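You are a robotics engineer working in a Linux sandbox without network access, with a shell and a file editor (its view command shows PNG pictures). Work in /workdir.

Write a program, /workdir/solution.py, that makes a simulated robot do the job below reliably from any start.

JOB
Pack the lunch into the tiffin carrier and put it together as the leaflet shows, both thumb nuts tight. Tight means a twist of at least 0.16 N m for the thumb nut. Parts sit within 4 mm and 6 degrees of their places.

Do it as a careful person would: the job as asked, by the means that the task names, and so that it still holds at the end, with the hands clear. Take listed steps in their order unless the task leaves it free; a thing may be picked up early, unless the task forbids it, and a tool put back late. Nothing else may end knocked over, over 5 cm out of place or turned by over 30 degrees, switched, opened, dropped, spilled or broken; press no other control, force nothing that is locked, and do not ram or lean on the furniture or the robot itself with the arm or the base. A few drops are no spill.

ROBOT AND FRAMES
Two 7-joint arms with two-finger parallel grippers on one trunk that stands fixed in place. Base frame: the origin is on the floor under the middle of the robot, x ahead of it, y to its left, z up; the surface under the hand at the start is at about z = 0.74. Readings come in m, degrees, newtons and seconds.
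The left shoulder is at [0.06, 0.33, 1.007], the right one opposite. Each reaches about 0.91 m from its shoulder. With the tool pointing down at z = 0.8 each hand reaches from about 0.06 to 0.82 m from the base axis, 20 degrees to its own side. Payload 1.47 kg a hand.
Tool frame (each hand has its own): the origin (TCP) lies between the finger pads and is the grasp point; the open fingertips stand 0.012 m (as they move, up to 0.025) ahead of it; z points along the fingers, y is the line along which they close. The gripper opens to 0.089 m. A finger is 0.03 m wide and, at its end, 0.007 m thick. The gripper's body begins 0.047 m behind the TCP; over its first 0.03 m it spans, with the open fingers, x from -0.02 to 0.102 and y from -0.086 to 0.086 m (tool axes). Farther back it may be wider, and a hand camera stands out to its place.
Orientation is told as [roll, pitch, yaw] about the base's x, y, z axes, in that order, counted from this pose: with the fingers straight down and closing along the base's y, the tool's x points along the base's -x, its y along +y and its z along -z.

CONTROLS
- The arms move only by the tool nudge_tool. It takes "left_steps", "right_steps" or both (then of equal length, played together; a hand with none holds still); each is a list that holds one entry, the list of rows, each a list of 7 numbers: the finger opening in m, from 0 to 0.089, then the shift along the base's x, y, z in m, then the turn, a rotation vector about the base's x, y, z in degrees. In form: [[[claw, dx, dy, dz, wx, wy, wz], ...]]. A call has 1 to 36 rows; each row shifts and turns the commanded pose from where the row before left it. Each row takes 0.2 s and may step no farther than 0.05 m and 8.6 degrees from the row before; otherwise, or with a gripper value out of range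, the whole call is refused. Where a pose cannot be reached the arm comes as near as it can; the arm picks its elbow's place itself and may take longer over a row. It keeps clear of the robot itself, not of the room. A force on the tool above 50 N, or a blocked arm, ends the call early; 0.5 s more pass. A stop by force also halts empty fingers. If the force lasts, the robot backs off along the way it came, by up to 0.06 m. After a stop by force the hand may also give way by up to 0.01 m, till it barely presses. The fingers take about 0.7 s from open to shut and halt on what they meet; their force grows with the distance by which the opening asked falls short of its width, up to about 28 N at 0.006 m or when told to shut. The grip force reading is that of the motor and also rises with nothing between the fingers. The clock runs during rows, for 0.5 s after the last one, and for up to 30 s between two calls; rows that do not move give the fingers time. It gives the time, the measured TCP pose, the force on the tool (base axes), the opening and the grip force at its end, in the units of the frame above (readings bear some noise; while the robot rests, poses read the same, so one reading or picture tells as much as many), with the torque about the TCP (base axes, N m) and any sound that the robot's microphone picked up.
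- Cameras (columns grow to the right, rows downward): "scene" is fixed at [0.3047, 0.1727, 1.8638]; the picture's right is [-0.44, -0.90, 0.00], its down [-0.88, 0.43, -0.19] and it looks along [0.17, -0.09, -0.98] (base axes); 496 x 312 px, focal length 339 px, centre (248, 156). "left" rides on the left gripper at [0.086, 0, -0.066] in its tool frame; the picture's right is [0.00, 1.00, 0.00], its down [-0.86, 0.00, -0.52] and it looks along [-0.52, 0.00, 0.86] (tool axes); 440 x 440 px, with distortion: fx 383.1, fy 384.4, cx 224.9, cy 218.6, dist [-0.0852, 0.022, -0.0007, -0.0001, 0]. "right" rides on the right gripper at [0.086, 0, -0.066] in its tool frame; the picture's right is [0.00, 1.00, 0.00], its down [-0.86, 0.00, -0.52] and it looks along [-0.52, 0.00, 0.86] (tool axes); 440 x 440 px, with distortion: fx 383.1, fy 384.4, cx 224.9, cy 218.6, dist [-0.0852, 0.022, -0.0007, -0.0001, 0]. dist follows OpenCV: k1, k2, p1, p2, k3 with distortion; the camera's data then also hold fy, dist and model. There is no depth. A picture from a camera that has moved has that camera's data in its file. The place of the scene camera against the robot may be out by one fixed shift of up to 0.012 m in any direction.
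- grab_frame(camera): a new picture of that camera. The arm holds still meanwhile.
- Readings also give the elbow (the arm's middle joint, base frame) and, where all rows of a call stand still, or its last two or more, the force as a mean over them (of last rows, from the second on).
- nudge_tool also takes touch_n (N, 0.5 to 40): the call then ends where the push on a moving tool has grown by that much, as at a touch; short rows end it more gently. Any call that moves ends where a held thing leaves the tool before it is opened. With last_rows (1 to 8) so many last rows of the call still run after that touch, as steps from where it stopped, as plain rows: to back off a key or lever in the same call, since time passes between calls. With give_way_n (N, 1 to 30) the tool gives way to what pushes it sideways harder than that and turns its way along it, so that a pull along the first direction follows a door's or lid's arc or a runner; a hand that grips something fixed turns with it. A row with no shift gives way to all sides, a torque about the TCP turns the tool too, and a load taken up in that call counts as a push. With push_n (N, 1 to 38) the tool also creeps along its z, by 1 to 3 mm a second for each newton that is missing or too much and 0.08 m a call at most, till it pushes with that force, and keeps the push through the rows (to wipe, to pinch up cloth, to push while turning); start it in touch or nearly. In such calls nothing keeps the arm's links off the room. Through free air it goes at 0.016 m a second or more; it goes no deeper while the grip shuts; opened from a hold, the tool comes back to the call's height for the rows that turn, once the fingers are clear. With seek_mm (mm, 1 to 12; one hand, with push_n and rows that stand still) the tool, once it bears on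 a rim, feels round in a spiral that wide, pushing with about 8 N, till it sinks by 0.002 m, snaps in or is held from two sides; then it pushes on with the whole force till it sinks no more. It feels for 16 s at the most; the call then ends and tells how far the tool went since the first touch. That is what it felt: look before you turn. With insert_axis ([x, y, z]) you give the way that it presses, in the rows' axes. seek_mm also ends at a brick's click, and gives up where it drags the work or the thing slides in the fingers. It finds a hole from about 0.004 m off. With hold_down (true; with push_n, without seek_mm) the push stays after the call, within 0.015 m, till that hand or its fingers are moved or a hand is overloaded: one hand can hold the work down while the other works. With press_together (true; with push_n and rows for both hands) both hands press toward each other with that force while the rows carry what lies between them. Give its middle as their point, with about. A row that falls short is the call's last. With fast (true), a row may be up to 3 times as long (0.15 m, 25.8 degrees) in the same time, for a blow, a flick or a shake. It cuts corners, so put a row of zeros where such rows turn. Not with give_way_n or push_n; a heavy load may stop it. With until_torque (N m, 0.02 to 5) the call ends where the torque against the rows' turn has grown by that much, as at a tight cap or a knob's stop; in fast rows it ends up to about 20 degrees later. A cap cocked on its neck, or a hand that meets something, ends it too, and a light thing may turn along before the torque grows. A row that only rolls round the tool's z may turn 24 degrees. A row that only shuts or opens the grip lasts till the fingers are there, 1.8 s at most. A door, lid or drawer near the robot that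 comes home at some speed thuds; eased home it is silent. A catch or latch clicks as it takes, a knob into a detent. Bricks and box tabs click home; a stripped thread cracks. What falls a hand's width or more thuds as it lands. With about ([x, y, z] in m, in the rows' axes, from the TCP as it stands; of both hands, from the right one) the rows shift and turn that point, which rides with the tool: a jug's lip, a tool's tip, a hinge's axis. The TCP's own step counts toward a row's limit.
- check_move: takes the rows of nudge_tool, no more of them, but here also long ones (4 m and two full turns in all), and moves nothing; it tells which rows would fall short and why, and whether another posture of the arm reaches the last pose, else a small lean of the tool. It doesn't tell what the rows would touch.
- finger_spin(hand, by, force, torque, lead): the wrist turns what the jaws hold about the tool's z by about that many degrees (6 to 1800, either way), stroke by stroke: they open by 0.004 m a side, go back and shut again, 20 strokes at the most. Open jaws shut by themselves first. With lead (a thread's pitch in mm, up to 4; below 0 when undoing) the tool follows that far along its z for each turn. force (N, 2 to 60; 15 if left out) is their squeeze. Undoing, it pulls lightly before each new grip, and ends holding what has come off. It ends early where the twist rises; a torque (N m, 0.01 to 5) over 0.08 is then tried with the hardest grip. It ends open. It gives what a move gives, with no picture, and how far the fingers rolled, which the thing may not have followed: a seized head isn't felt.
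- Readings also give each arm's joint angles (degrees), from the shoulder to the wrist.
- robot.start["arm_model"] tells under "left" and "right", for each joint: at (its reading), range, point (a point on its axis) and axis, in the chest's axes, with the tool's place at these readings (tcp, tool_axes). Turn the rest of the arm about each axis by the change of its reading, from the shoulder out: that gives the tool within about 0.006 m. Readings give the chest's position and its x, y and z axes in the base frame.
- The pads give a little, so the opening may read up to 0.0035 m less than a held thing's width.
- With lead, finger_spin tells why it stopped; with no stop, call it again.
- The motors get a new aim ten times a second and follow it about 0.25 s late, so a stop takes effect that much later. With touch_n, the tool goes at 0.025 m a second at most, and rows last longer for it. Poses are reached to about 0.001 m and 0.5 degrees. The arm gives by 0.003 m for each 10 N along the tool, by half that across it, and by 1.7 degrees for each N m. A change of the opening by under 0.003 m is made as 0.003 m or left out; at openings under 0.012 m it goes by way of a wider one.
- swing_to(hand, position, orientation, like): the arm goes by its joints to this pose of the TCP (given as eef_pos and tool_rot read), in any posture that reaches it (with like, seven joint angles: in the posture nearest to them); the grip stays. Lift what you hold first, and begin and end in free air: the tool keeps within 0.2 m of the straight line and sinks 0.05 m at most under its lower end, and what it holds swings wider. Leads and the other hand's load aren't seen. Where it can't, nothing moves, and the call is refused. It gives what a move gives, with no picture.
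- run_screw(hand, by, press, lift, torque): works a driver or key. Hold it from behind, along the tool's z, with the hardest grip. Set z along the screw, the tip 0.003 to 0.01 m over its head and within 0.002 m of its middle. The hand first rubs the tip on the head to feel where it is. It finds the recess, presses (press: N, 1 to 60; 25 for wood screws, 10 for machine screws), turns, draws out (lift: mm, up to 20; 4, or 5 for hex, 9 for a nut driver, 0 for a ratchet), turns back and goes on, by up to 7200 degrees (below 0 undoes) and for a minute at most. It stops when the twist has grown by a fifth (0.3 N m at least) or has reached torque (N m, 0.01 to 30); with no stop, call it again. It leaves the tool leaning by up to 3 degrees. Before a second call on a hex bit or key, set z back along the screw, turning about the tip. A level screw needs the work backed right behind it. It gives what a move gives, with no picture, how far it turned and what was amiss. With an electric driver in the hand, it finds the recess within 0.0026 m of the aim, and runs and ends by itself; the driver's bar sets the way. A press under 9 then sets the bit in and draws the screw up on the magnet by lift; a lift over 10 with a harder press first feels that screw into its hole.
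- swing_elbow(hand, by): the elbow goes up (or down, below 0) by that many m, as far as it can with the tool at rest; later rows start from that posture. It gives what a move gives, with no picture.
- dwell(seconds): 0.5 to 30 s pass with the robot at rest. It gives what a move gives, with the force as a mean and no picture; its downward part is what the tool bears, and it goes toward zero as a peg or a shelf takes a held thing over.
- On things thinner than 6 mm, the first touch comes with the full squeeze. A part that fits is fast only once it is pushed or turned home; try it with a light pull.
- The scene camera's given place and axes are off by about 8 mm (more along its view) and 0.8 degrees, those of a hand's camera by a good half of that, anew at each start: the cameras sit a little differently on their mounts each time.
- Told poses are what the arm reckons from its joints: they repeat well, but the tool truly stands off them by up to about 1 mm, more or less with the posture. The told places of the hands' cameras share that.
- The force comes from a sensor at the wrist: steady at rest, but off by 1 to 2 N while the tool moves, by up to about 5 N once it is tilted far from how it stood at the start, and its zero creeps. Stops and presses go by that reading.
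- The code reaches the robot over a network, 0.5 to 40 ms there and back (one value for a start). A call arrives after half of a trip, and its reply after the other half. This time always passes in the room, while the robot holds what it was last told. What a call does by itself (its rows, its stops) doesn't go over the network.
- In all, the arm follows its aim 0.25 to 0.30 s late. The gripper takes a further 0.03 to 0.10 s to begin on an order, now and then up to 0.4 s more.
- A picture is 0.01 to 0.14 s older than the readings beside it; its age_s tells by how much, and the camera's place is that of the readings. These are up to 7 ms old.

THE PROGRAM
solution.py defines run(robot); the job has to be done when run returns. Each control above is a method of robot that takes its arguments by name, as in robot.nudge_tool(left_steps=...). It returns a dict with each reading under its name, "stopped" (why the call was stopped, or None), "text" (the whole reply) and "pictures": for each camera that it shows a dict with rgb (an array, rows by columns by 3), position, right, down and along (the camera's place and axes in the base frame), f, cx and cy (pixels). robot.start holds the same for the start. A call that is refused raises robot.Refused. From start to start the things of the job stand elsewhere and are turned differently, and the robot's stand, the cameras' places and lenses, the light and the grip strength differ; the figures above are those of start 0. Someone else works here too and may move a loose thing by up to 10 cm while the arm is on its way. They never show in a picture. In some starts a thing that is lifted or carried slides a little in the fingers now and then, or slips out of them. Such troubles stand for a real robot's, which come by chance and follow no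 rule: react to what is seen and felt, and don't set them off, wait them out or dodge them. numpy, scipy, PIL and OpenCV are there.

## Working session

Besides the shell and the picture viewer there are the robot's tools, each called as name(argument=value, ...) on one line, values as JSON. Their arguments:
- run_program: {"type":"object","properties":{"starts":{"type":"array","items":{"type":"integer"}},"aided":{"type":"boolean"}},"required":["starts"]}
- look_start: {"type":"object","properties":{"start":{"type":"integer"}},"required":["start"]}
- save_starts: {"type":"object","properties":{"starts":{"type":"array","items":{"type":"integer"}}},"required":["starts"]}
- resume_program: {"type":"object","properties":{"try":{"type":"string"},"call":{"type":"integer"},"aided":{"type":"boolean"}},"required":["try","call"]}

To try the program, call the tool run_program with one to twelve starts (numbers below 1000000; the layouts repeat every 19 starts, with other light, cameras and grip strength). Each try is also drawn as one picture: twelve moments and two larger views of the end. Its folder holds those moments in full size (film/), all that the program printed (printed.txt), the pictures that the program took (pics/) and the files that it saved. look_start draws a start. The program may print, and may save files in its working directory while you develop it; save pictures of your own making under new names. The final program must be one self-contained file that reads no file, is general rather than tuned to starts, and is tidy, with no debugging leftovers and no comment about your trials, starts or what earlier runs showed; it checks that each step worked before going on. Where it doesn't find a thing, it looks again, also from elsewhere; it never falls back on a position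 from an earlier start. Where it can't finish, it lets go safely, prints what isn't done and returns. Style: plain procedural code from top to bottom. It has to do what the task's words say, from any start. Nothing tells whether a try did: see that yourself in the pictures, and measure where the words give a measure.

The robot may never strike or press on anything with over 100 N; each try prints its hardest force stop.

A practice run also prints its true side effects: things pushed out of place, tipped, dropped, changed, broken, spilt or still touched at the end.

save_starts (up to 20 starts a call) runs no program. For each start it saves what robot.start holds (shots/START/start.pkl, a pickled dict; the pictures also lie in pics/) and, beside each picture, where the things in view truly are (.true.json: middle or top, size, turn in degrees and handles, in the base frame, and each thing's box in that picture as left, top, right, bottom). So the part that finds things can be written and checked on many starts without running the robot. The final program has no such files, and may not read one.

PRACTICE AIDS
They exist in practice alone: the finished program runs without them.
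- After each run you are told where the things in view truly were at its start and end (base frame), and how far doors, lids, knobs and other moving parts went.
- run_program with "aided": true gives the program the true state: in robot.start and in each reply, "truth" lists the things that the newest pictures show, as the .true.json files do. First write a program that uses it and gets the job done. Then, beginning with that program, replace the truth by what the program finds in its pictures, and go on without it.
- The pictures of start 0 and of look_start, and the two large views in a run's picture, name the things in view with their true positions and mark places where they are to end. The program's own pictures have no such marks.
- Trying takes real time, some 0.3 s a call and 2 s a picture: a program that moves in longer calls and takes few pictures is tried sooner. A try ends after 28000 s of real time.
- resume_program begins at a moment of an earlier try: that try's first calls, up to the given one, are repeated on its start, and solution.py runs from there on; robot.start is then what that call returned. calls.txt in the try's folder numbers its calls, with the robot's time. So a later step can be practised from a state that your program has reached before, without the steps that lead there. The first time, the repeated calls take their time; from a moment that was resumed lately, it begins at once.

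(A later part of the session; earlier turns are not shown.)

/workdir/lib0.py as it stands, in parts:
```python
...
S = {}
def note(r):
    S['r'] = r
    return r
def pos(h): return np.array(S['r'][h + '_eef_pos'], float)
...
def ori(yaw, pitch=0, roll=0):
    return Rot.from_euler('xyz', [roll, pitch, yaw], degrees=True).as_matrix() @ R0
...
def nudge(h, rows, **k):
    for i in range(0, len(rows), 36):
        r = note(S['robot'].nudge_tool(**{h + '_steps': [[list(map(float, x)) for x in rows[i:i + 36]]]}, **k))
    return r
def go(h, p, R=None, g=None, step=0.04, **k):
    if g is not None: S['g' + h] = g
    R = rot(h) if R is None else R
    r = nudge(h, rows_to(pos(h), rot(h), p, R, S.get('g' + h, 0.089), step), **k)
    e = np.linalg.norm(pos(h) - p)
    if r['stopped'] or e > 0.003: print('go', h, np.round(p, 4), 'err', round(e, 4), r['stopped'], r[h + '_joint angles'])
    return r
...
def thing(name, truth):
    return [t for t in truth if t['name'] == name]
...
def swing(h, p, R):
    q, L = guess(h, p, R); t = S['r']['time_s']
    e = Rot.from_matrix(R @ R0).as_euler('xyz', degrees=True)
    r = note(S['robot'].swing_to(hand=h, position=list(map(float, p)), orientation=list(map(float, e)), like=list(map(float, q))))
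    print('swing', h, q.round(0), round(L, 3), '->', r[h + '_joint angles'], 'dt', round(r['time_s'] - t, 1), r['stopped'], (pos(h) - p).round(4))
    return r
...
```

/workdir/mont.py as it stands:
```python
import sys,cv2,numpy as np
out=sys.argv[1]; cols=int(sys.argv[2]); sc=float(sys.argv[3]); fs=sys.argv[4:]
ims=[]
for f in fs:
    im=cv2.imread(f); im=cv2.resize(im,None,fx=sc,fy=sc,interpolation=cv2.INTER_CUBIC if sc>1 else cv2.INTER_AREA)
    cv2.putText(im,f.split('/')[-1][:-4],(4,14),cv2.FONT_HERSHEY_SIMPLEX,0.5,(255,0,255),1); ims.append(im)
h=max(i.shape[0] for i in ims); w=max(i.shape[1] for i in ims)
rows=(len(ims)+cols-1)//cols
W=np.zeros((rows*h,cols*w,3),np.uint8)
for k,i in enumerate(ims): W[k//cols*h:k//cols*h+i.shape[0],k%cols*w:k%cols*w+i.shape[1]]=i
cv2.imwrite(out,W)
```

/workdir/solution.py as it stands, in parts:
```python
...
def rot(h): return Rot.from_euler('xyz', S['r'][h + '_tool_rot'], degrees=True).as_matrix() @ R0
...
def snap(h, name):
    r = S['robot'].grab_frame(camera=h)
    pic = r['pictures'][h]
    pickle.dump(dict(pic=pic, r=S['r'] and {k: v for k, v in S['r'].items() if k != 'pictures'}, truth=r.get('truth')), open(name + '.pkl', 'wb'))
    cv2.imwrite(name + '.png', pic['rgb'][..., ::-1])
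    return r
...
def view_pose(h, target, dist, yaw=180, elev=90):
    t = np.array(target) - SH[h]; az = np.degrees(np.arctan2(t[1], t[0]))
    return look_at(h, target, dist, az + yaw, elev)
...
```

View /workdir/v/a.png

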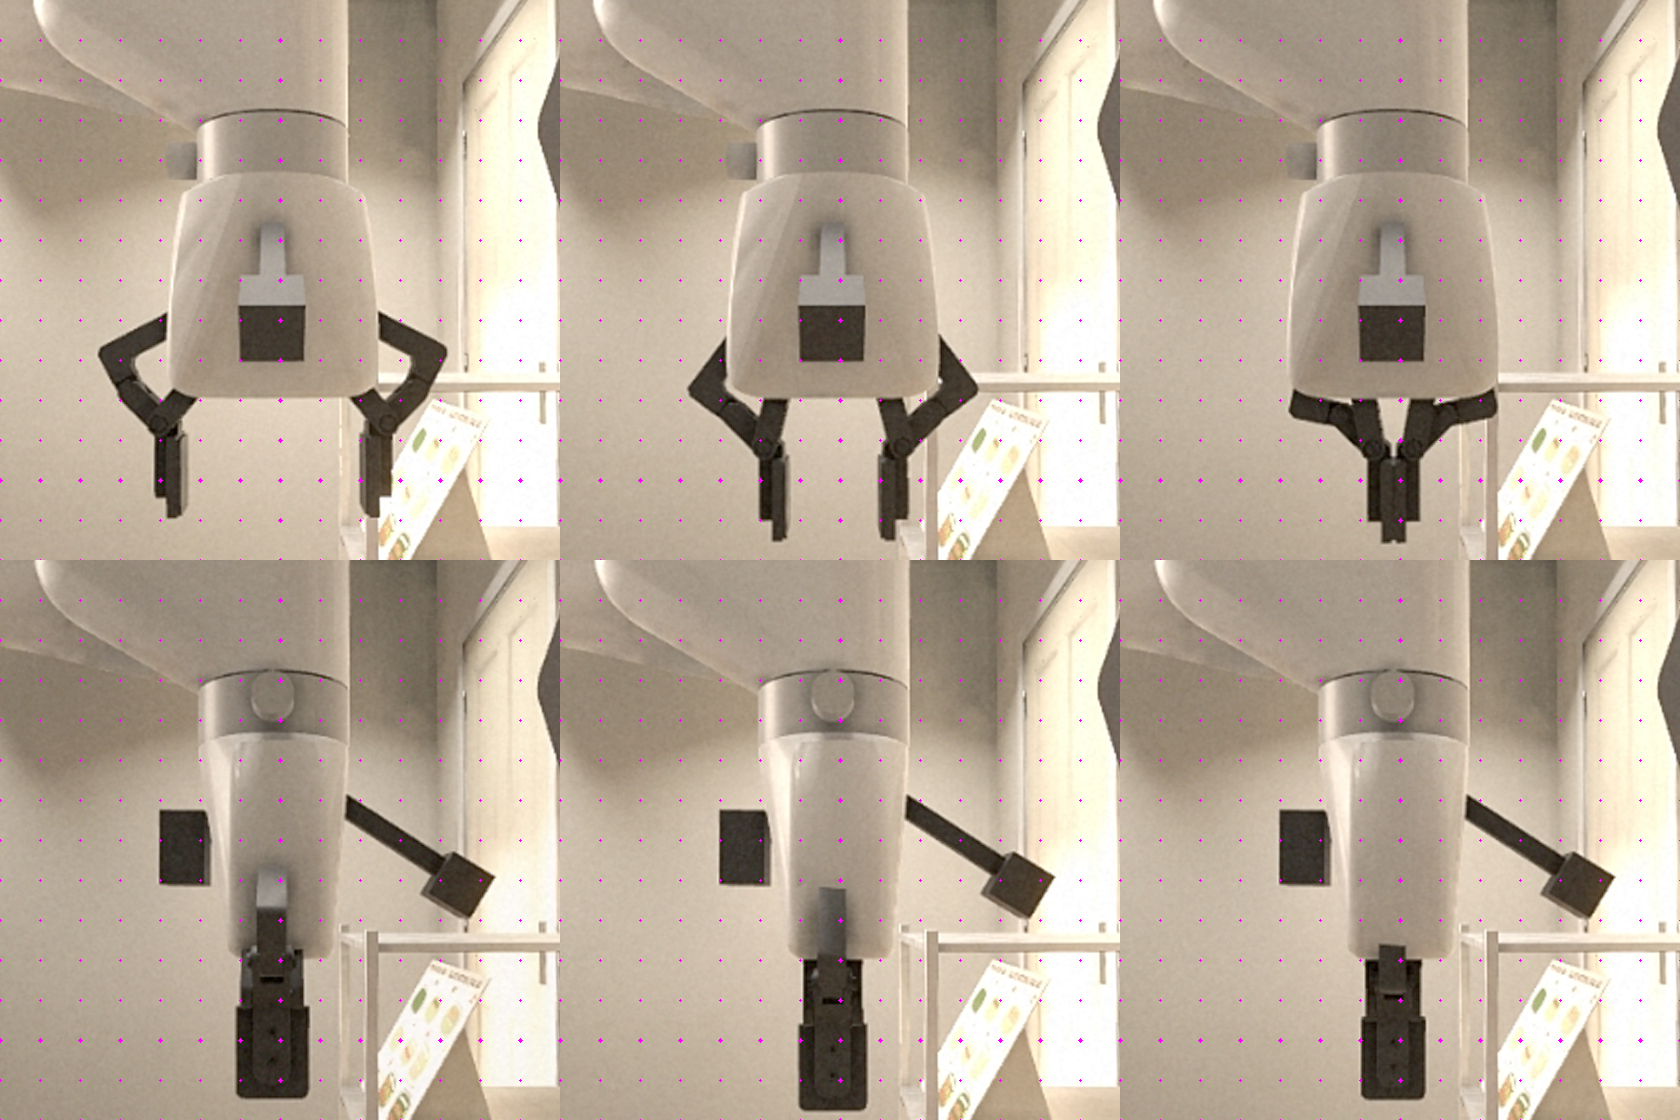

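View /workdir/v/b.png

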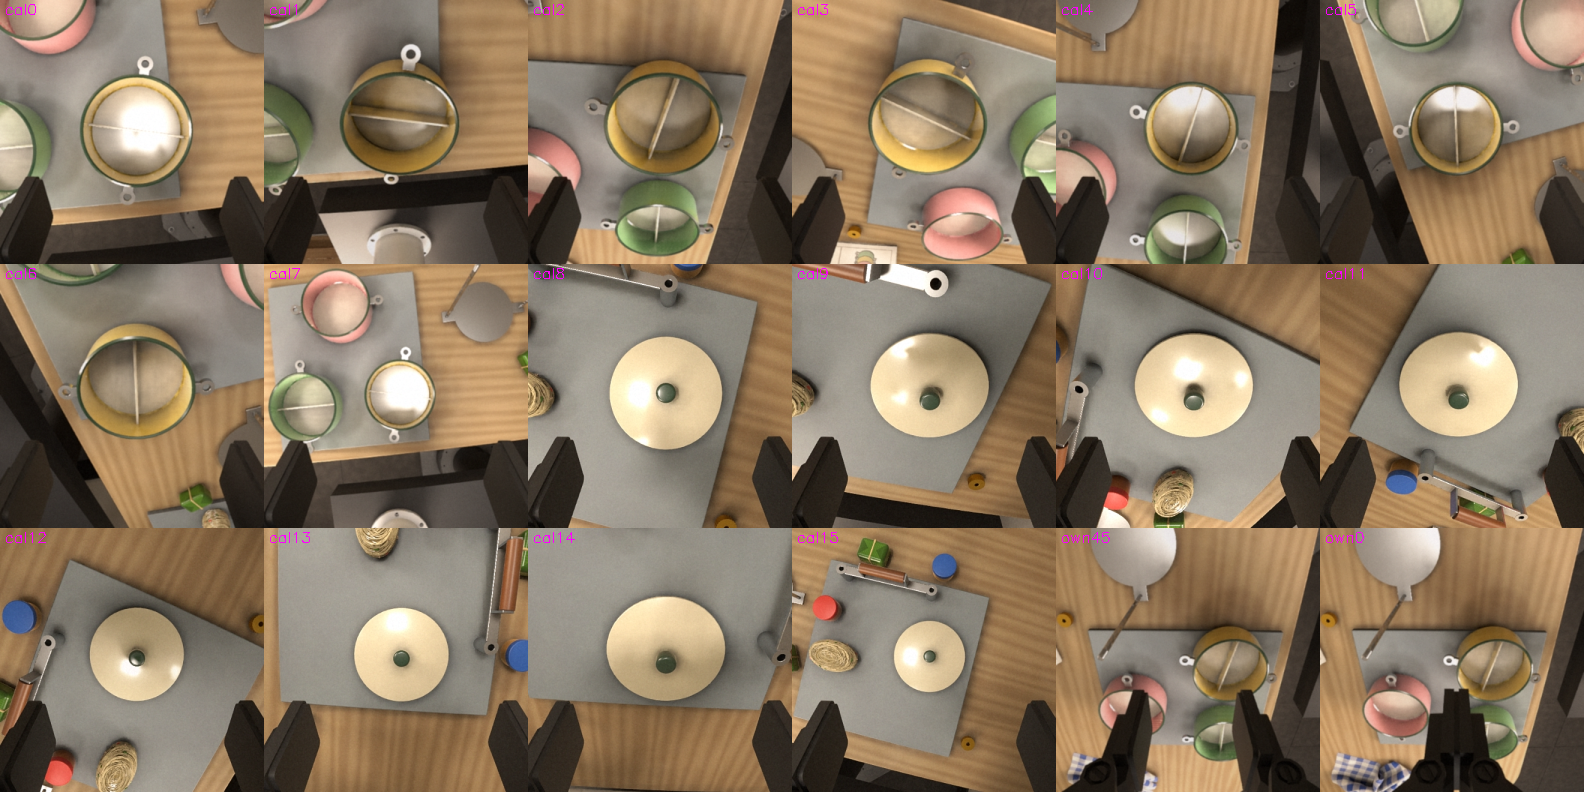

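```bash
cd /workdir; cat >> lib0.py <<'EOF'
def tr(name, k=0):
    t = thing(name, S['r']['truth'])
    return (t[k]['centre'], t[k]['yaw'], t[k]['tilt']) if t else None
def still(h, n=2, g=None):
    if g is not None: S['g' + h] = g
    return nudge(h, [[S.get('g' + h, 0.089), 0, 0, 0, 0, 0, 0]] * n)
def F(h): return S['r'][h + '_ft_force'], S['r'][h + '_moment']
EOF
cat lib0.py > solution.py; cat >> solution.py <<'EOF'
def probe(name, yaw, z, d0, d1, dx=0):
    h='left'
    c,fy,_=tr('tiffin frame'); a=np.radians(fy); u=-np.array([np.cos(a),np.sin(a),0]); rod=np.array([c[0],c[1],0])+0.077*u
    fy+=180
    side=np.array([-u[1],u[0],0])*dx
    p=rod+u*d0+[0,0,z]+side
    swing(h,[p[0],p[1],1.0],ori(fy+yaw)); go(h,p,g=0); still(h); f0=np.array(F(h)[0])
    for d in np.arange(d0,d1,-0.001):
        nudge(h,[[0,*(-0.001*u),0,0,0],[0]*7,[0]*7])
        f=np.array(F(h)[0])-f0
        if np.linalg.norm(f)>0.45 or tr('tiffin frame')[0]!=c:
            print(name,'contact at',round((pos(h)-rod)@u-0.003,4),f.round(1),tr('tiffin frame')); break
    else: print(name,'none')
    go(h,p); go(h,[p[0],p[1],1.0]); print(tr('tiffin frame'))
def run(robot):
    S['robot'] = robot; note(robot.start)
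    swing('right', [0.42,-0.25,1.0], ori(195))
    robot.grab_frame(camera='scene')
    still('left')
    probe('box', 180, 0.83, 0.066, 0.03)
    probe('cam', 0, 0.83, 0.12, 0.09)
    probe('flange', 90, 0.78+0.0, 0.064, 0.04)
EOF
```

```text
(no output)
```

```bash
cd /workdir; cat >> solution.py <<'EOF'
    h='left'
    c,y,_=tr('green tier')
    p=np.array([c[0],c[1]+0.0605,0.800])
    swing(h,p+[0,0,0.12],ori(180)); still(h,2,0.03); snap(h,'pre'); print(F(h))
    go(h,p,step=0.02,touch_n=5); print('down',pos(h),F(h)); snap(h,'at')
    still(h,4,0); print('shut',S['r']['left_finger_gap'],S['r']['left_grip_force'],F(h),tr('green tier')); snap(h,'shut')
    go(h,p+[0,0,0.1]); still(h); print('up',S['r']['left_finger_gap'],F(h),thing('green tier',S['r']['truth'])); snap(h,'up')
    c2,y2,_=tr('green tier')
    fc,fy,_=tr('tiffin frame')
    dy=(fy-y2+90)%180-90
    Rz=Rot.from_euler('z',dy,degrees=True).as_matrix()
    off=pos(h)-np.array(c2); q=np.array([fc[0],fc[1],0])+Rz@off; q[2]=0.98
    go(h,[p[0],p[1],0.98]); go(h,q,Rz@rot(h)); still(h); print(tr('green tier'),tr('tiffin frame'),F(h)); snap(h,'above')
    pp,R=view_pose('right',[fc[0],fc[1],0.94],0.3,20,35); 
    q[2]=0.9; r=go(h,q,step=0.005,touch_n=3); print(pos(h),F(h),tr('green tier'),tr('tiffin frame')); snap(h,'on')
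    if not r['stopped']:
        q[2]=0.785; r=go(h,q,step=0.005,touch_n=4); print(pos(h),F(h),tr('green tier'),tr('tiffin frame')); snap(h,'home')
        still(h,3,0.02); go(h,pos(h)+[0,0,0.2]); print(thing('green tier',S['r']['truth']),tr('tiffin frame')); snap(h,'done')
EOF
```

```text
(no output)
```

run_program(starts=[7], aided=true)

```text
start 7: the program ran to its end; ended at 68 s after 45 calls; force stops 0; side effects: tier green is still touched; picture: runs/006_start7/film.png
truly, at the start (base frame, m): tiffin frame middle [0.504, 0.11, 0.838], turned -88.0 degrees; green tier middle [0.351, 0.474, 0.776], turned 180.0 degrees; yellow tier middle [0.355, 0.298, 0.776], turned 166.0 degrees; pink tier middle [0.531, 0.395, 0.776], turned 90.0 degrees; sticky rice parcel middle [0.391, 0.026, 0.754], turned 115.0 degrees; dressing pot middle [0.497, -0.037, 0.765], turned 150.0 degrees; sticky rice parcel middle [0.617, -0.087, 0.754], turned 176.0 degrees; peanut pot middle [0.618, -0.217, 0.755], turned -71.0 degrees; noodle salad helping middle [0.42, -0.065, 0.765], turned 90.0 degrees; tiffin lid middle [0.46, -0.23, 0.764], turned 90.0 degrees; carrying handle middle [0.565, -0.13, 0.788], turned 90.0 degrees; thumb nut middle [0.634, 0.225, 0.747], turned 141.0 degrees; thumb nut middle [0.324, -0.336, 0.747], turned 106.0 degrees; lunch board middle [0.44, -0.16, 0.745], turned -90.0 degrees; tier board middle [0.431, 0.396, 0.745], turned -90.0 degrees; tiffin leaflet middle [0.792, 0.117, 0.873], turned -82.0 degrees
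truly, at the end (base frame, m): tiffin frame middle [0.517, 0.116, 0.838], turned -102.0 degrees; green tier middle [0.504, 0.109, 0.925], turned 92.0 degrees; yellow tier middle [0.355, 0.298, 0.776], turned 166.0 degrees; pink tier middle [0.531, 0.395, 0.776], turned 90.0 degrees; sticky rice parcel middle [0.391, 0.026, 0.754], turned 115.0 degrees; dressing pot middle [0.497, -0.037, 0.765], turned 150.0 degrees; sticky rice parcel middle [0.617, -0.087, 0.754], turned 176.0 degrees; peanut pot middle [0.618, -0.217, 0.755], turned -71.0 degrees; noodle salad helping middle [0.42, -0.065, 0.765], turned 90.0 degrees; tiffin lid middle [0.46, -0.23, 0.764], turned 90.0 degrees; carrying handle middle [0.565, -0.13, 0.788], turned 90.0 degrees; thumb nut middle [0.634, 0.225, 0.747], turned 141.0 degrees; thumb nut middle [0.324, -0.336, 0.747], turned 106.0 degrees; tiffin leaflet middle [0.792, 0.117, 0.873], turned -82.0 degrees; lunch board middle [0.44, -0.16, 0.745], turned -90.0 degrees; tier board middle [0.431, 0.396, 0.745], turned -90.0 degrees
swing right [ 13. -21.   0. 132.   0.  69.  -2.] 0.379 -> [13.3, -20.9, -0.6, 132.2, -0.3, 68.4, -2.1] dt 3.6 None [0.0002 0.0003 0.0003]
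swing left [ 10.  -6.   0. 118.   0.  68. 102.] 0.441 -> [16.7, -5.8, -6.4, 117.8, -0.9, 67.9, 102.4] dt 5.6 None [-0.0002  0.0003 -0.0001]
box contact at 0.0599 [-0.1  0.4  0.2] ([0.504, 0.11, 0.838], -88.0, 0)
([0.504, 0.11, 0.838], -88.0, 0)
swing left [  3.  -7.   0. 119.   0.  68. -85.] 0.434 -> [6.5, -7.4, -3.2, 119.5, -0.5, 67.8, -84.6] dt 4.4 None [-0.0003  0.      0.0005]
cam contact at 0.1157 [ 0.2 -0.5  0. ] ([0.504, 0.11, 0.838], -88.0, 0)
([0.504, 0.11, 0.838], -88.0, 0)
swing left [ 10.  -6.   0. 118.   0.  68.  12.] 0.441 -> [4.8, -5.4, 5.3, 117.4, 0.4, 68.1, 12.0] dt 2.7 None [ 0.0006 -0.0001  0.0001]
flange contact at 0.0536 [0.4 0.2 0.4] ([0.504, 0.11, 0.838], -88.0, 0)
([0.504, 0.11, 0.838], -88.0, 0)
swing left [-35. -19.   0. 144.   0.  55. -35.] 0.322 -> [-33.9, -18.6, -1.3, 143.9, -0.4, 55.0, -35.0] dt 1.9 None [-0.0004  0.0007  0.    ]
([0.3, 0.1, 0.6], [0.0, 0.05, 0.0])
go left [0.351  0.5345 0.8   ] err 0.0026 stopped in row 7 (left hand): the force on the tool changed by as much as was asked; the commanded pose now lies on the row's line, as far along as the tool got [-33.0, -3.1, -2.1, 151.8, 0.0, 31.5, -35.2]
down [0.3511 0.5343 0.8026] ([0.2, 0.0, 1.3], [-0.04, 0.02, 0.0])
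shut 0.006 22.5 ([-1.4, -0.8, 3.6], [0.08, 0.09, -0.01]) ([0.351, 0.474, 0.776], 179.0, 0)
up 0.006 ([0.1, 0.2, -0.8], [0.06, 0.01, 0.0]) [{'name': 'green tier', 'centre': [0.351, 0.474, 0.872], 'size': [0.172, 0.126, 0.052], 'yaw': 179.0, 'tilt': 0, 'foot_top_z': [0.846, 0.899]}]
([0.505, 0.11, 0.952], 92.0, 0) ([0.517, 0.116, 0.838], -102.0, 0) ([0.3, -0.4, -1.1], [0.07, -0.05, 0.0])
go left [0.5639 0.1134 0.9   ] err 0.0522 stopped in row 8 (left hand): the force on the tool changed by as much as was asked; the commanded pose now lies on the row's line, as far along as the tool got [2.8, 17.0, 23.3, 99.3, -7.4, 65.3, -58.5]
[0.5646 0.1135 0.9522] ([-0.1, 0.0, -1.2], [0.01, -0.11, 0.01]) ([0.504, 0.109, 0.925], 92.0, 2) ([0.517, 0.116, 0.838], -102.0, 0)
```

```bash
cd /workdir; d=$(ls -d runs/*|tail -1); cat $d/printed.txt | cut -c1-260 | head -12; cd $d;  python3 ../../mont.py ../../v/b.png 4 0.9 pre.png at.png shut.png up.png above.png on.png $(ls home.png done.png)
```

```text
swing right [ 13. -21.   0. 132.   0.  69.  -2.] 0.379 -> [13.3, -20.9, -0.6, 132.2, -0.3, 68.4, -2.1] dt 3.6 None [0.0002 0.0003 0.0003]
swing left [ 10.  -6.   0. 118.   0.  68. 102.] 0.441 -> [16.7, -5.8, -6.4, 117.8, -0.9, 67.9, 102.4] dt 5.6 None [-0.0002  0.0003 -0.0001]
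box contact at 0.0599 [-0.1  0.4  0.2] ([0.504, 0.11, 0.838], -88.0, 0)
([0.504, 0.11, 0.838], -88.0, 0)
swing left [  3.  -7.   0. 119.   0.  68. -85.] 0.434 -> [6.5, -7.4, -3.2, 119.5, -0.5, 67.8, -84.6] dt 4.4 None [-0.0003  0.      0.0005]
cam contact at 0.1157 [ 0.2 -0.5  0. ] ([0.504, 0.11, 0.838], -88.0, 0)
([0.504, 0.11, 0.838], -88.0, 0)
swing left [ 10.  -6.   0. 118.   0.  68.  12.] 0.441 -> [4.8, -5.4, 5.3, 117.4, 0.4, 68.1, 12.0] dt 2.7 None [ 0.0006 -0.0001  0.0001]
flange contact at 0.0536 [0.4 0.2 0.4] ([0.504, 0.11, 0.838], -88.0, 0)
([0.504, 0.11, 0.838], -88.0, 0)
swing left [-35. -19.   0. 144.   0.  55. -35.] 0.322 -> [-33.9, -18.6, -1.3, 143.9, -0.4, 55.0, -35.0] dt 1.9 None [-0.0004  0.0007  0.    ]
([0.3, 0.1, 0.6], [0.0, 0.05, 0.0])ls: cannot access 'home.png': No such file or directory
ls: cannot access 'done.png': No such file or directory
```

View /workdir/v/b.png

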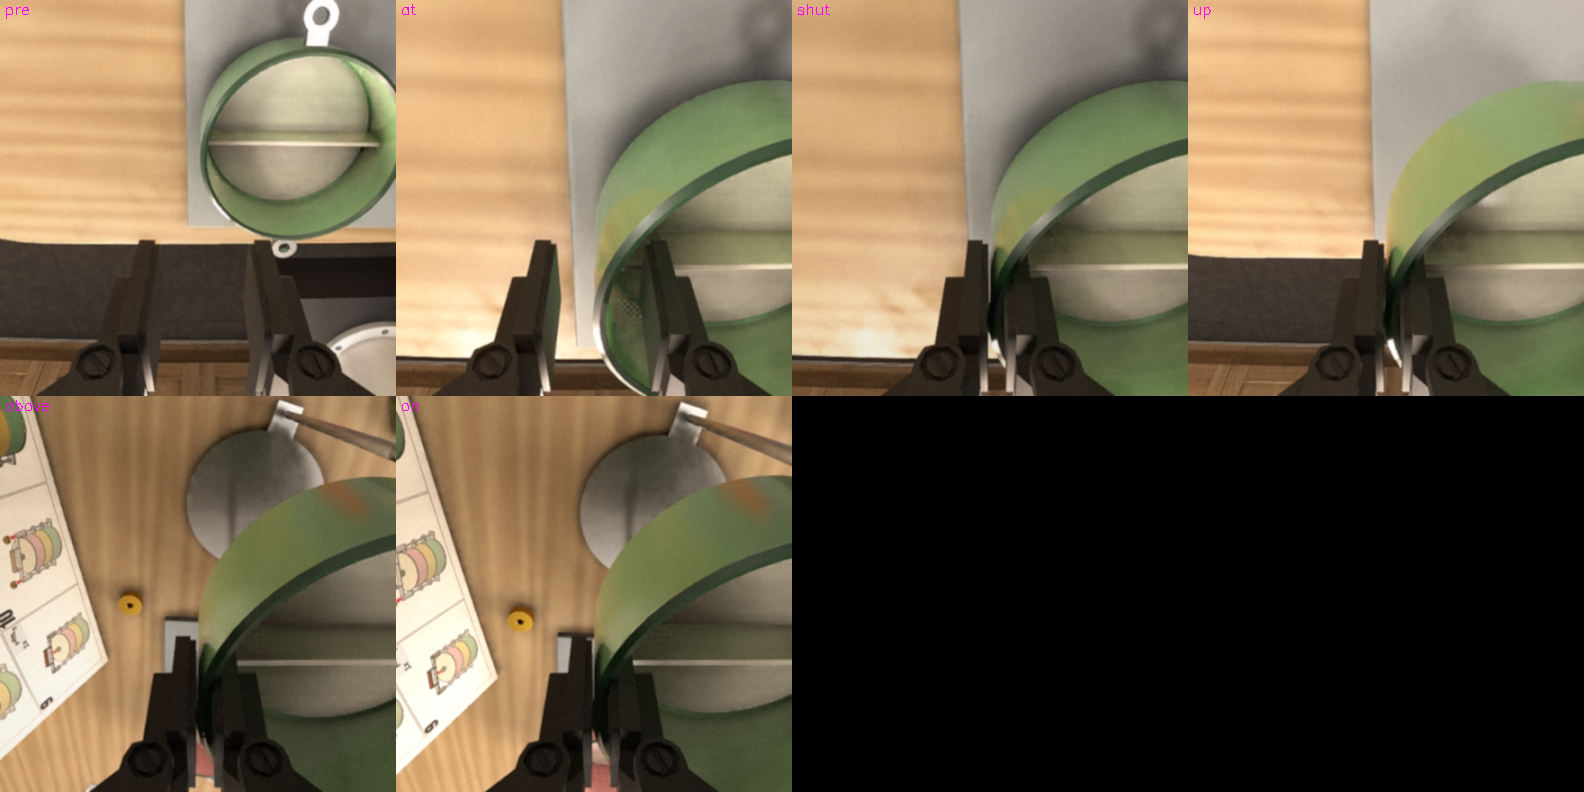

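```bash
cd /workdir; cat lib0.py > solution.py; cat >> solution.py <<'EOF'
def probe(name, yaw, z, d0, d1, dx=0):
    h='left'
    c,fy,_=tr('tiffin frame'); a=np.radians(fy); u=-np.array([np.cos(a),np.sin(a),0]); rod=np.array([c[0],c[1],0])+0.077*u
    fy+=180
    side=np.array([-u[1],u[0],0])*dx
    p=rod+u*d0+[0,0,z]+side
    swing(h,[p[0],p[1],1.0],ori(fy+yaw)); go(h,p,g=0); still(h); f0=np.array(F(h)[0]); n=0
    for d in np.arange(d0,d1,-0.001):
        nudge(h,[[0,*(-0.001*u),0,0,0],[0]*7,[0]*7])
        f=np.array(F(h)[0])-f0
        if tr('tiffin frame')[0]!=c:
            print(name,'moved at',round((pos(h)-rod)@u-0.003,4),f.round(1),tr('tiffin frame')); n+=1
            if n==4: break
    else: print(name,'none')
    go(h,p); go(h,[p[0],p[1],1.0]); print(tr('tiffin frame'))
def run(robot):
    S['robot'] = robot; note(robot.start)
    swing('right', [0.42,-0.25,1.0], ori(195))
    robot.grab_frame(camera='scene')
    still('left')
    probe('box', 180, 0.82, 0.062, 0.025)
    probe('cam', 0, 0.83, 0.116, 0.09)
    probe('flange', 180, 0.78, 0.062, 0.025)
EOF
```

```text
(no output)
```

run_program(starts=[7], aided=true)

```text
start 7: the program ran to its end; ended at 67 s after 45 calls; force stops 0; side effects: none; picture: runs/007_start7/film.png
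truly, at the start (base frame, m): tiffin frame middle [0.504, 0.11, 0.838], turned -88.0 degrees; green tier middle [0.351, 0.474, 0.776], turned 180.0 degrees; yellow tier middle [0.355, 0.298, 0.776], turned 166.0 degrees; pink tier middle [0.531, 0.395, 0.776], turned 90.0 degrees; sticky rice parcel middle [0.391, 0.026, 0.754], turned 115.0 degrees; dressing pot middle [0.497, -0.037, 0.765], turned 150.0 degrees; sticky rice parcel middle [0.617, -0.087, 0.754], turned 176.0 degrees; peanut pot middle [0.618, -0.217, 0.755], turned -71.0 degrees; noodle salad helping middle [0.42, -0.065, 0.765], turned 90.0 degrees; tiffin lid middle [0.46, -0.23, 0.764], turned 90.0 degrees; carrying handle middle [0.565, -0.13, 0.788], turned 90.0 degrees; thumb nut middle [0.634, 0.225, 0.747], turned 141.0 degrees; thumb nut middle [0.324, -0.336, 0.747], turned 106.0 degrees; lunch board middle [0.44, -0.16, 0.745], turned -90.0 degrees; tier board middle [0.431, 0.396, 0.745], turned -90.0 degrees; tiffin leaflet middle [0.792, 0.117, 0.873], turned -82.0 degrees
truly, at the end (base frame, m): tiffin frame middle [0.504, 0.097, 0.838], turned -88.0 degrees; green tier middle [0.351, 0.474, 0.776], turned 180.0 degrees; yellow tier middle [0.355, 0.298, 0.776], turned 166.0 degrees; pink tier middle [0.531, 0.395, 0.776], turned 90.0 degrees; sticky rice parcel middle [0.391, 0.026, 0.754], turned 115.0 degrees; dressing pot middle [0.497, -0.037, 0.765], turned 150.0 degrees; sticky rice parcel middle [0.617, -0.087, 0.754], turned 176.0 degrees; peanut pot middle [0.618, -0.217, 0.755], turned -71.0 degrees; noodle salad helping middle [0.42, -0.065, 0.765], turned 90.0 degrees; tiffin lid middle [0.46, -0.23, 0.764], turned 90.0 degrees; carrying handle middle [0.565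, -0.13, 0.788], turned 90.0 degrees; thumb nut middle [0.634, 0.225, 0.747], turned 141.0 degrees; thumb nut middle [0.324, -0.336, 0.747], turned 106.0 degrees; lunch board middle [0.44, -0.16, 0.745], turned -90.0 degrees; tier board middle [0.431, 0.396, 0.745], turned -90.0 degrees; tiffin leaflet middle [0.792, 0.117, 0.873], turned -82.0 degrees
swing right [ 13. -21.   0. 132.   0.  69.  -2.] 0.379 -> [13.3, -20.9, -0.6, 132.2, -0.3, 68.4, -2.1] dt 3.6 None [0.0002 0.0003 0.0003]
swing left [ 10.  -6.   0. 118.   0.  68. 102.] 0.442 -> [16.3, -5.5, -5.5, 117.6, -0.7, 67.9, 103.0] dt 5.6 None [-0.0001  0.0001 -0.0001]
box moved at 0.0536 [0.  1.1 0.3] ([0.504, 0.109, 0.838], -88.0, 0)
box moved at 0.052 [-0.2  1.   0.3] ([0.504, 0.107, 0.838], -88.0, 0)
box moved at 0.0506 [-0.2  1.4  0.2] ([0.504, 0.106, 0.838], -88.0, 0)
box moved at 0.0506 [-0.5  1.4  0.2] ([0.504, 0.106, 0.838], -88.0, 0)
([0.504, 0.106, 0.838], -88.0, 0)
swing left [  4.  -7.   0. 119.   0.  68. -84.] 0.435 -> [7.4, -7.0, -3.1, 119.1, -0.4, 67.9, -83.7] dt 4.4 None [0.0003 0.     0.0002]
cam moved at 0.1064 [0.3 1.  0. ] ([0.504, 0.104, 0.838], -88.0, 0)
cam moved at 0.1048 [-0.3  1.7  0. ] ([0.504, 0.103, 0.838], -88.0, 0)
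cam moved at 0.1042 [ 0.   1.3 -0.2] ([0.504, 0.102, 0.838], -88.0, 0)
cam moved at 0.1029 [0.1 1.4 0.1] ([0.504, 0.101, 0.838], -88.0, 0)
([0.504, 0.101, 0.838], -88.0, 0)
swing left [ 12.  -5.   0. 117.   0.  68. 104.] 0.443 -> [11.3, -5.3, 0.2, 117.4, 0.1, 67.8, 103.6] dt 4.4 None [-0.0001  0.0001 -0.0002]
flange moved at 0.0541 [ 0.2  0.8 -0.1] ([0.504, 0.1, 0.838], -88.0, 0)
flange moved at 0.0529 [-0.1  1.3 -0.3] ([0.504, 0.099, 0.838], -88.0, 0)
flange moved at 0.0522 [ 0.3  0.9 -0.1] ([0.504, 0.098, 0.838], -88.0, 0)
flange moved at 0.0509 [-0.3  1.7  0.1] ([0.504, 0.097, 0.838], -88.0, 0)
([0.504, 0.097, 0.838], -88.0, 0)
```

```bash
cd /workdir; cat > geo.py <<'EOF'
import numpy as np, cv2, pickle
from scipy.spatial.transform import Rotation as Rot
from scipy.optimize import least_squares
MOUNT = dict(left=np.zeros(6), right=np.zeros(6))
def load(f, hand):
    d = pickle.load(open(f + '.pkl', 'rb')); pic = d['pic']
    return dict(hand=hand, name=f, rgb=pic['rgb'], image=cv2.GaussianBlur(pic['rgb'].astype(np.float32), (0, 0), 0.6), place=np.array(pic['position']),
                axes=Rot.from_matrix(np.array([pic['right'], pic['down'], pic['along']])).as_matrix(), lens=(pic['f'], pic['fy'], pic['cx'], pic['cy']), dist=pic['dist'], r=d['r'], truth=d['truth'])
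def camera_of(view):
    fix = MOUNT[view['hand']]
    return view['place'] + fix[:3] @ view['axes'], Rot.from_rotvec(fix[3:]).as_matrix() @ view['axes']
def project(view, pts):
    eye, axes = camera_of(view)
    c = (pts - eye) @ axes.T
    x, y = c[..., 0] / c[..., 2], c[..., 1] / c[..., 2]
    k1, k2, p1, p2, k3 = view['dist']; r2 = np.minimum(x * x + y * y, 2.0)
    f = 1 + r2 * (k1 + r2 * (k2 + r2 * k3))
    fx, fy, cx, cy = view['lens']
    return np.stack([fx * (x * f + 2 * p1 * x * y + p2 * (r2 + 2 * x * x)) + cx, fy * (y * f + p1 * (r2 + 2 * y * y) + 2 * p2 * x * y) + cy], -1)
def measure(view, P, T, span):
    uv = project(view, P); t = project(view, P + 1e-4 * T) - uv; t /= np.linalg.norm(t, axis=1)[:, None]
    n = np.c_[t[:, 1], -t[:, 0]]
    s = np.arange(-span - 1.5, span + 1.6, 0.5)
    prof = 0
    for k in (-1, 0, 1):
        q = (uv[:, None] + n[:, None] * s[:, None] + k * t[:, None]).astype(np.float32)
        prof = prof + cv2.remap(view['image'], q[..., 0], q[..., 1], cv2.INTER_CUBIC, borderMode=cv2.BORDER_REPLICATE) / 3
    g = np.linalg.norm(prof[:, 4:] - prof[:, :-4], axis=2); s = s[2:-2]
    pk = (g[:, 1:-1] >= g[:, :-2]) & (g[:, 1:-1] > g[:, 2:])
    sc = pk * g[:, 1:-1] * np.exp(-0.5 * (s[1:-1] / (0.6*span)) ** 2)
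    i = sc.argmax(1) + 1; r = np.arange(len(P))
    a, b, c = g[r, i - 1], g[r, i], g[r, i + 1]
    d = s[i] + 0.25 * (a - c) / np.minimum(a - 2 * b + c, -1e-6)
    ok = (sc.max(1) > 0) & (b > 12) & (uv > 4).all(1) & (uv < 435).all(1)
    return uv + n * d[:, None], n, ok
def circle(c, r, eye, tube=0, n=90):
    a = np.arange(n) * 2 * np.pi / n; u = np.c_[np.cos(a), np.sin(a), 0 * a]; T = np.c_[-np.sin(a), np.cos(a), 0 * a]
    P = np.array(c) + r * u
    if not tube: return P, T
    m = np.cross(T, eye - P); m /= np.linalg.norm(m, axis=1)[:, None]
    return np.r_[P + tube * m, P - tube * m], np.r_[T, T]
def fit(views, model, x, spans=(12, 8, 5, 3, 2, 1.5), cal=None):
    x = np.array(x, float); nx = len(x)
    for span in spans:
        M = [measure(v, *model(x, camera_of(v)[0]), span) for v in views]
        def res(z):
            if cal: MOUNT[cal] = z[nx:]
            return np.concatenate([(((project(v, model(z[:nx], camera_of(v)[0])[0]) - m[0]) * m[1]).sum(1))[m[2]] for v, m in zip(views, M)])
        s = least_squares(res, np.r_[x, MOUNT[cal]] if cal else x, loss='cauchy', f_scale=span / 4, x_scale=1e-3, diff_step=None)
        res(s.x); x = s.x[:nx]
    print(np.round(x * 1000, 2), 'n', len(s.fun), 'med', np.median(np.abs(s.fun)).round(3), (MOUNT[cal] * np.r_[[1000] * 3, [57.3] * 3]).round(2) if cal else '')
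    return x
def draw(views, P, name, sc=2, cols=4, box=None):
    ims = []
    for v in views:
        uv = project(v, P(camera_of(v)[0])); im = v['rgb'][..., ::-1]; o = np.zeros(2)
        if box:
            o = np.clip(np.round(uv.mean(0) - box / 2), 0, 440 - box).astype(int); im = im[o[1]:o[1] + box, o[0]:o[0] + box]
        im = cv2.resize(im, None, fx=sc, fy=sc, interpolation=cv2.INTER_CUBIC)
        for p in (uv - o + 0.5) * sc - 0.5:
            if np.abs(p).max() < 5000: cv2.circle(im, tuple(int(k) for k in np.round(p)), 1, (255, 0, 255), -1)
        ims.append(im)
    while len(ims) % cols: ims.append(ims[0] * 0)
    cv2.imwrite(name, np.vstack([np.hstack(ims[k:k + cols]) for k in range(0, len(ims), cols)]))
EOF
cat > g1.py <<'EOF'
from geo import *
L = [load(f'runs/005_start7/cal{i}', 'left') for i in range(8)]
R = [load(f'runs/005_start7/cal{i}', 'right') for i in range(8, 16)]
rim = lambda x, e: circle(x[:3], x[3], e, x[4])
x = fit(L, lambda x, e: circle(x[:3], 0.0612, e, 0.0017), [0.355, 0.298, 0.8], (16, 12, 8, 5, 3), cal='left')
x = fit(L, rim, [*x, 0.0612, 0.0017], (4,3,2,1.5), cal='left')
for v in L: fit([v], lambda y, e: rim([*y, *x[2:]], e), x[:2], (2,1.5))
y = fit(R, lambda x, e: circle(x[:3], 0.0625, e), [0.46, -0.23, 0.758], (16, 12, 8, 5, 3), cal='right')
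y = fit(R, lambda x, e: circle(x[:3], x[3], e, x[4]) if 0 else circle(x[:3], x[3], e), [*y, 0.0625], (4,3,2,1.5), cal='right')
for v in R: fit([v], lambda z, e: circle([*z, y[2]], y[3], e), y[:2], (2,1.5))
pickle.dump(MOUNT, open('mount7.pkl', 'wb'))
for i in range(19):
    st=pickle.load(open(f'shots/{i}/start.pkl','rb'))
    o=[]
    for h in ('left','right'):
        p=st['pictures'][h]; T=Rot.from_euler('xyz',st[h+'_tool_rot'],degrees=True).as_matrix()@np.diag([-1,1,-1.])
        o+=[((np.array(p['position'])-st[h+'_eef_pos'])@T).round(4), (np.array(p['along'])@T).round(3),p['f'],p['cx']]
    if i<6: print(*o)
EOF
python3 g1.py
```

```text
[355.31 298.02 800.55] n 1429 med 0.313 [-0.72 -0.48 -5.52  0.38 -0.02  0.19]
[355.37 298.01 800.74  61.12   1.92] n 1381 med 0.165 [-0.86 -0.66 -5.33  0.4  -0.04 -0.16]
[355.41 298.03] n 177 med 0.11 
[355.33 298.06] n 170 med 0.154 
[355.48 298.06] n 173 med 0.139 
[355.15 298.17] n 161 med 0.187 
[355.4 297.9] n 174 med 0.116 
[355.37 297.72] n 170 med 0.13 
[355.38 298.01] n 176 med 0.184 
[355.33 298.03] n 179 med 0.124 
[ 460.04 -229.46  758.84] n 720 med 0.154 [-2.36  3.07 -2.1   0.16 -0.01  0.27]
[ 460.02 -229.46  758.89   62.18] n 720 med 0.123 [-2.24  3.   -0.88  0.18  0.01  0.37]
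[ 459.99 -229.44] n 90 med 0.061 
[ 460.34 -229.5 ] n 90 med 0.126 
[ 459.92 -229.56] n 90 med 0.092 
[ 460.24 -229.38] n 90 med 0.215 
[ 460.05 -229.39] n 90 med 0.071 
[ 459.94 -229.35] n 90 med 0.051 
[ 459.92 -229.49] n 90 med 0.182 
[ 460.05 -229.54] n 90 med 0.039 
[ 0.0865 -0.0001 -0.0661] [-0.516 -0.     0.857] 383.1 224.9 [ 0.0874 -0.0008 -0.066 ] [-0.516  0.     0.857] 383.1 224.9
[ 0.0864  0.0001 -0.0659] [-0.518 -0.     0.856] 383.1 224.9 [ 0.0873 -0.0007 -0.0662] [-0.517 -0.001  0.856] 383.1 224.9
[ 0.0864  0.0003 -0.0659] [-0.515  0.001  0.857] 383.1 224.9 [ 0.0875 -0.0009 -0.0658] [-0.516  0.001  0.857] 383.1 224.9
[ 0.0863  0.0002 -0.066 ] [-0.517 -0.     0.856] 383.1 224.9 [ 0.0873 -0.0007 -0.0658] [-0.518 -0.001  0.855] 383.1 224.9
[ 0.0861  0.0001 -0.0657] [-0.518 -0.     0.855] 383.1 224.9 [ 0.087  -0.0006 -0.066 ] [-0.518  0.     0.855] 383.1 224.9
[ 0.0862 -0.0001 -0.0659] [-0.517 -0.001  0.856] 383.1 224.9 [ 0.0871 -0.0008 -0.0662] [-0.517 -0.001  0.856] 383.1 224.9
```

```bash
cd /workdir; cat > g2.py <<'EOF'
from geo import *
MOUNT.update(pickle.load(open('mount7.pkl','rb')))
L = [load(f'runs/005_start7/cal{i}', 'left') for i in range(8)]
R = [load(f'runs/005_start7/cal{i}', 'right') for i in range(8, 16)]
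A = lambda n,h: load(f'runs/004_start7/{n}', h)
G=[A(f'green{i}','left') for i in range(3)]; K=[A(f'pink{i}','left') for i in range(3)]
C=lambda x,e: circle(x[:3],x[3],e,n=40)
def seg(a,b,n=20,eye=None,tube=0):
    a=np.array(a);b=np.array(b); P=np.linspace(a,b,n); T=np.tile((b-a)/np.linalg.norm(b-a),(n,1))
    if not tube: return P,T
    m=np.cross(T,eye-P); m/=np.linalg.norm(m,axis=1)[:,None]
    return np.r_[P+tube*m,P-tube*m],np.r_[T,T]
def arc(c,r,e,near=1,n=60,cut=0.2):
    a0=np.arctan2(e[1]-c[1],e[0]-c[0])+(0 if near>0 else np.pi); a=a0+np.linspace(-1.1,1.1,n)
    return np.array(c)+r*np.c_[np.cos(a),np.sin(a),0*a],np.c_[-np.sin(a),np.cos(a),0*a]
print('pink rim'); x=fit(K,lambda x,e:circle(x[:3],x[3],e,x[4]),[.531,.395,.8007,.0611,.0019],(5,3,2,1.5))
print('ear out'); a=fit(K,C,[.531,.395+.077,.792,.009],(6,4,3,2,1.5)); b=fit(K,C,[.531,.395-.077,.792,.009],(6,4,3,2,1.5))
print('ear hole'); fit(K,C,[*a[:3],.0045],(2,1.5)); fit(K,C,[*b[:3],.0045],(2,1.5))
print('wall bottom r'); fit(K[1:],lambda y,e:arc([x[0],x[1],.7505],y[0],e),[.06],(5,3,2))
print('wall sil'); 
def sil(c,r,z0,z1,e):
    d=e[:2]-c[:2]; a0=np.arctan2(d[1],d[0]); da=np.arccos(r/np.linalg.norm(d)); o=[seg([c[0]+r*np.cos(a0+s*da),c[1]+r*np.sin(a0+s*da),z0],[c[0]+r*np.cos(a0+s*da),c[1]+r*np.sin(a0+s*da),z1]) for s in (-1,1)]
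    return np.r_[o[0][0],o[1][0]],np.r_[o[0][1],o[1][1]]
fit(K[1:],lambda y,e:sil(x,y[0],.757,.785,e),[.061],(4,3,2))
print('floor'); fit(K,lambda y,e:arc([x[0],x[1],y[1]],y[0],e,-1),[.058,.754],(4,3,2))
print('green rim'); g=fit(G,lambda x,e:circle(x[:3],x[3],e,x[4]),[.351,.474,.8007,.0611,.0019],(5,3,2,1.5))
print('divider'); fit(G,lambda y,e:seg([y[0],g[1]-.035,y[2]],[y[1],g[1]+.035,y[2]],30,e,y[3]),[.351,.351,.777,.001],(5,3,2,1.5))
print('knob'); fit(R,C,[.46,-.2295,.778,.009],(3,2,1.5))
H=[A('handle0','right'),A('handle1','right'),R[0],R[2],R[4],R[7]]
print('handle holes'); h1=fit(H,C,[.565,-.13+.077,.789,.004],(6,4,2,1.5)); h2=fit(H,C,[.565,-.13-.077,.789,.004],(6,4,2,1.5))
print('handle ring'); fit(H,C,[*h1[:3],.009],(2,1.5));fit(H,C,[*h2[:3],.009],(2,1.5))
print('bar'); bar=fit([H[0],H[1],H[5]],lambda y,e:seg([y[0],-.16,y[2]],[y[1],-.10,y[2]],30,e,y[3]),[.565,.565,.819,.007],(5,3,2,1.5))
N=[A('nut0','right'),A('nut1','right')]
print('nut'); n=fit(N,C,[.324,-.336,.754,.012],(8,5,3,2,1.5)); fit(N,C,[*n[:3],.0033],(3,2,1.5))
P=[H[0],H[1],A('noodle1','right'),R[7],A('frame0','right'),A('frame2','right')]
print('pot'); p=fit(P,C,[.497,-.037,.780,.021],(5,3,2,1.5))
Fr=[A(f'frame{i}','right') for i in range(3)]
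print('base'); f=fit(Fr,C,[.504,.11,.744,.06],(5,3,2,1.5))
print('rods'); 
for s in (-1,1): fit(Fr,lambda y,e:seg([y[0],y[1],.80],[y[0],y[1],.925],40,e,y[2]),[.504-s*.0027,.11+s*.077,.003],(4,3,2,1.5))
def crop(v,c,half,sc):
    uv=project(v,np.array([c]))[0]; M=np.array([[1/sc,0,uv[0]-half],[0,1/sc,uv[1]-half]])
    return cv2.warpAffine(v['rgb'][...,::-1],M,(int(2*half*sc),)*2,flags=cv2.INTER_CUBIC|cv2.WARP_INVERSE_MAP)
def ruler(v,c,zs,half,sc):
    im=crop(v,c,half,sc); uv0=project(v,np.array([c]))[0]
    for z in zs:
        u=(project(v,np.array([[c[0],c[1],z]]))[0]-uv0+half)*sc
        cv2.circle(im,(int(u[0]),int(u[1])),2,(255,0,255),-1); cv2.putText(im,f'{z*1000:.0f}',(5,int(u[1])+4),0,0.4,(255,0,255),1)
    return im
ims=[ruler(Fr[1],[.5067,.033,.93],np.arange(.92,.9401,.002),30,8),ruler(K[2],[b[0],b[1]-.009,.79],np.arange(.78,.80,.002),40,6),ruler(H[1],[h1[0]-.009,h1[1],.775],np.arange(.75,.80,.004),48,5),ruler(A('noodle1','right'),[p[0]-.021,p[1],.768],np.arange(.75,.785,.004),60,4)]
cv2.imwrite('v/a.png',np.hstack(ims))
EOF
python3 g2.py
```

```text
pink rim
[530.72 395.65 800.64  61.23   1.82] n 476 med 0.371 
ear out
[531.5  470.31 791.87   7.35] n 70 med 0.561 
[529.8  317.78 791.66   9.23] n 90 med 0.351 
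ear hole
[531.92 472.67 790.43   3.75] n 101 med 0.403 
[529.86 317.82 791.12   4.35] n 99 med 0.332 
wall bottom r
[61.54] n 107 med 0.936 
wall sil
[61.23] n 45 med 0.287 
floor
[ 57.24 757.27] n 180 med 0.255 
green rim
[351.4  474.57 800.47  61.23   1.77] n 523 med 0.432 
divider
[351.1  351.66 777.71   1.31] n 166 med 0.133 
knob
[ 459.97 -229.44  776.66   10.35] n 315 med 0.183 
handle holes
[564.3  -52.66 789.98   3.89] n 122 med 0.295 
[ 564.36 -205.39  790.02    3.85] n 193 med 0.124 
handle ring
[564.33 -52.89 790.35   9.07] n 101 med 0.232 
[ 564.51 -205.38  790.34    9.03] n 158 med 0.166 
bar
[565.43 564.63 818.56   7.78] n 168 med 0.157 
nut
[ 324.11 -337.41  753.78   12.1 ] n 60 med 0.307 
[ 324.06 -337.43  753.37    3.52] n 64 med 0.141 
pot
[496.05 -37.14 781.03  20.38] n 200 med 0.549 
base
[503.41 110.47 746.79  61.69] n 83 med 0.146 
rods
[508.73  32.95   3.04] n 234 med 0.359 
[500.48 188.05   2.89] n 157 med 0.103 
```

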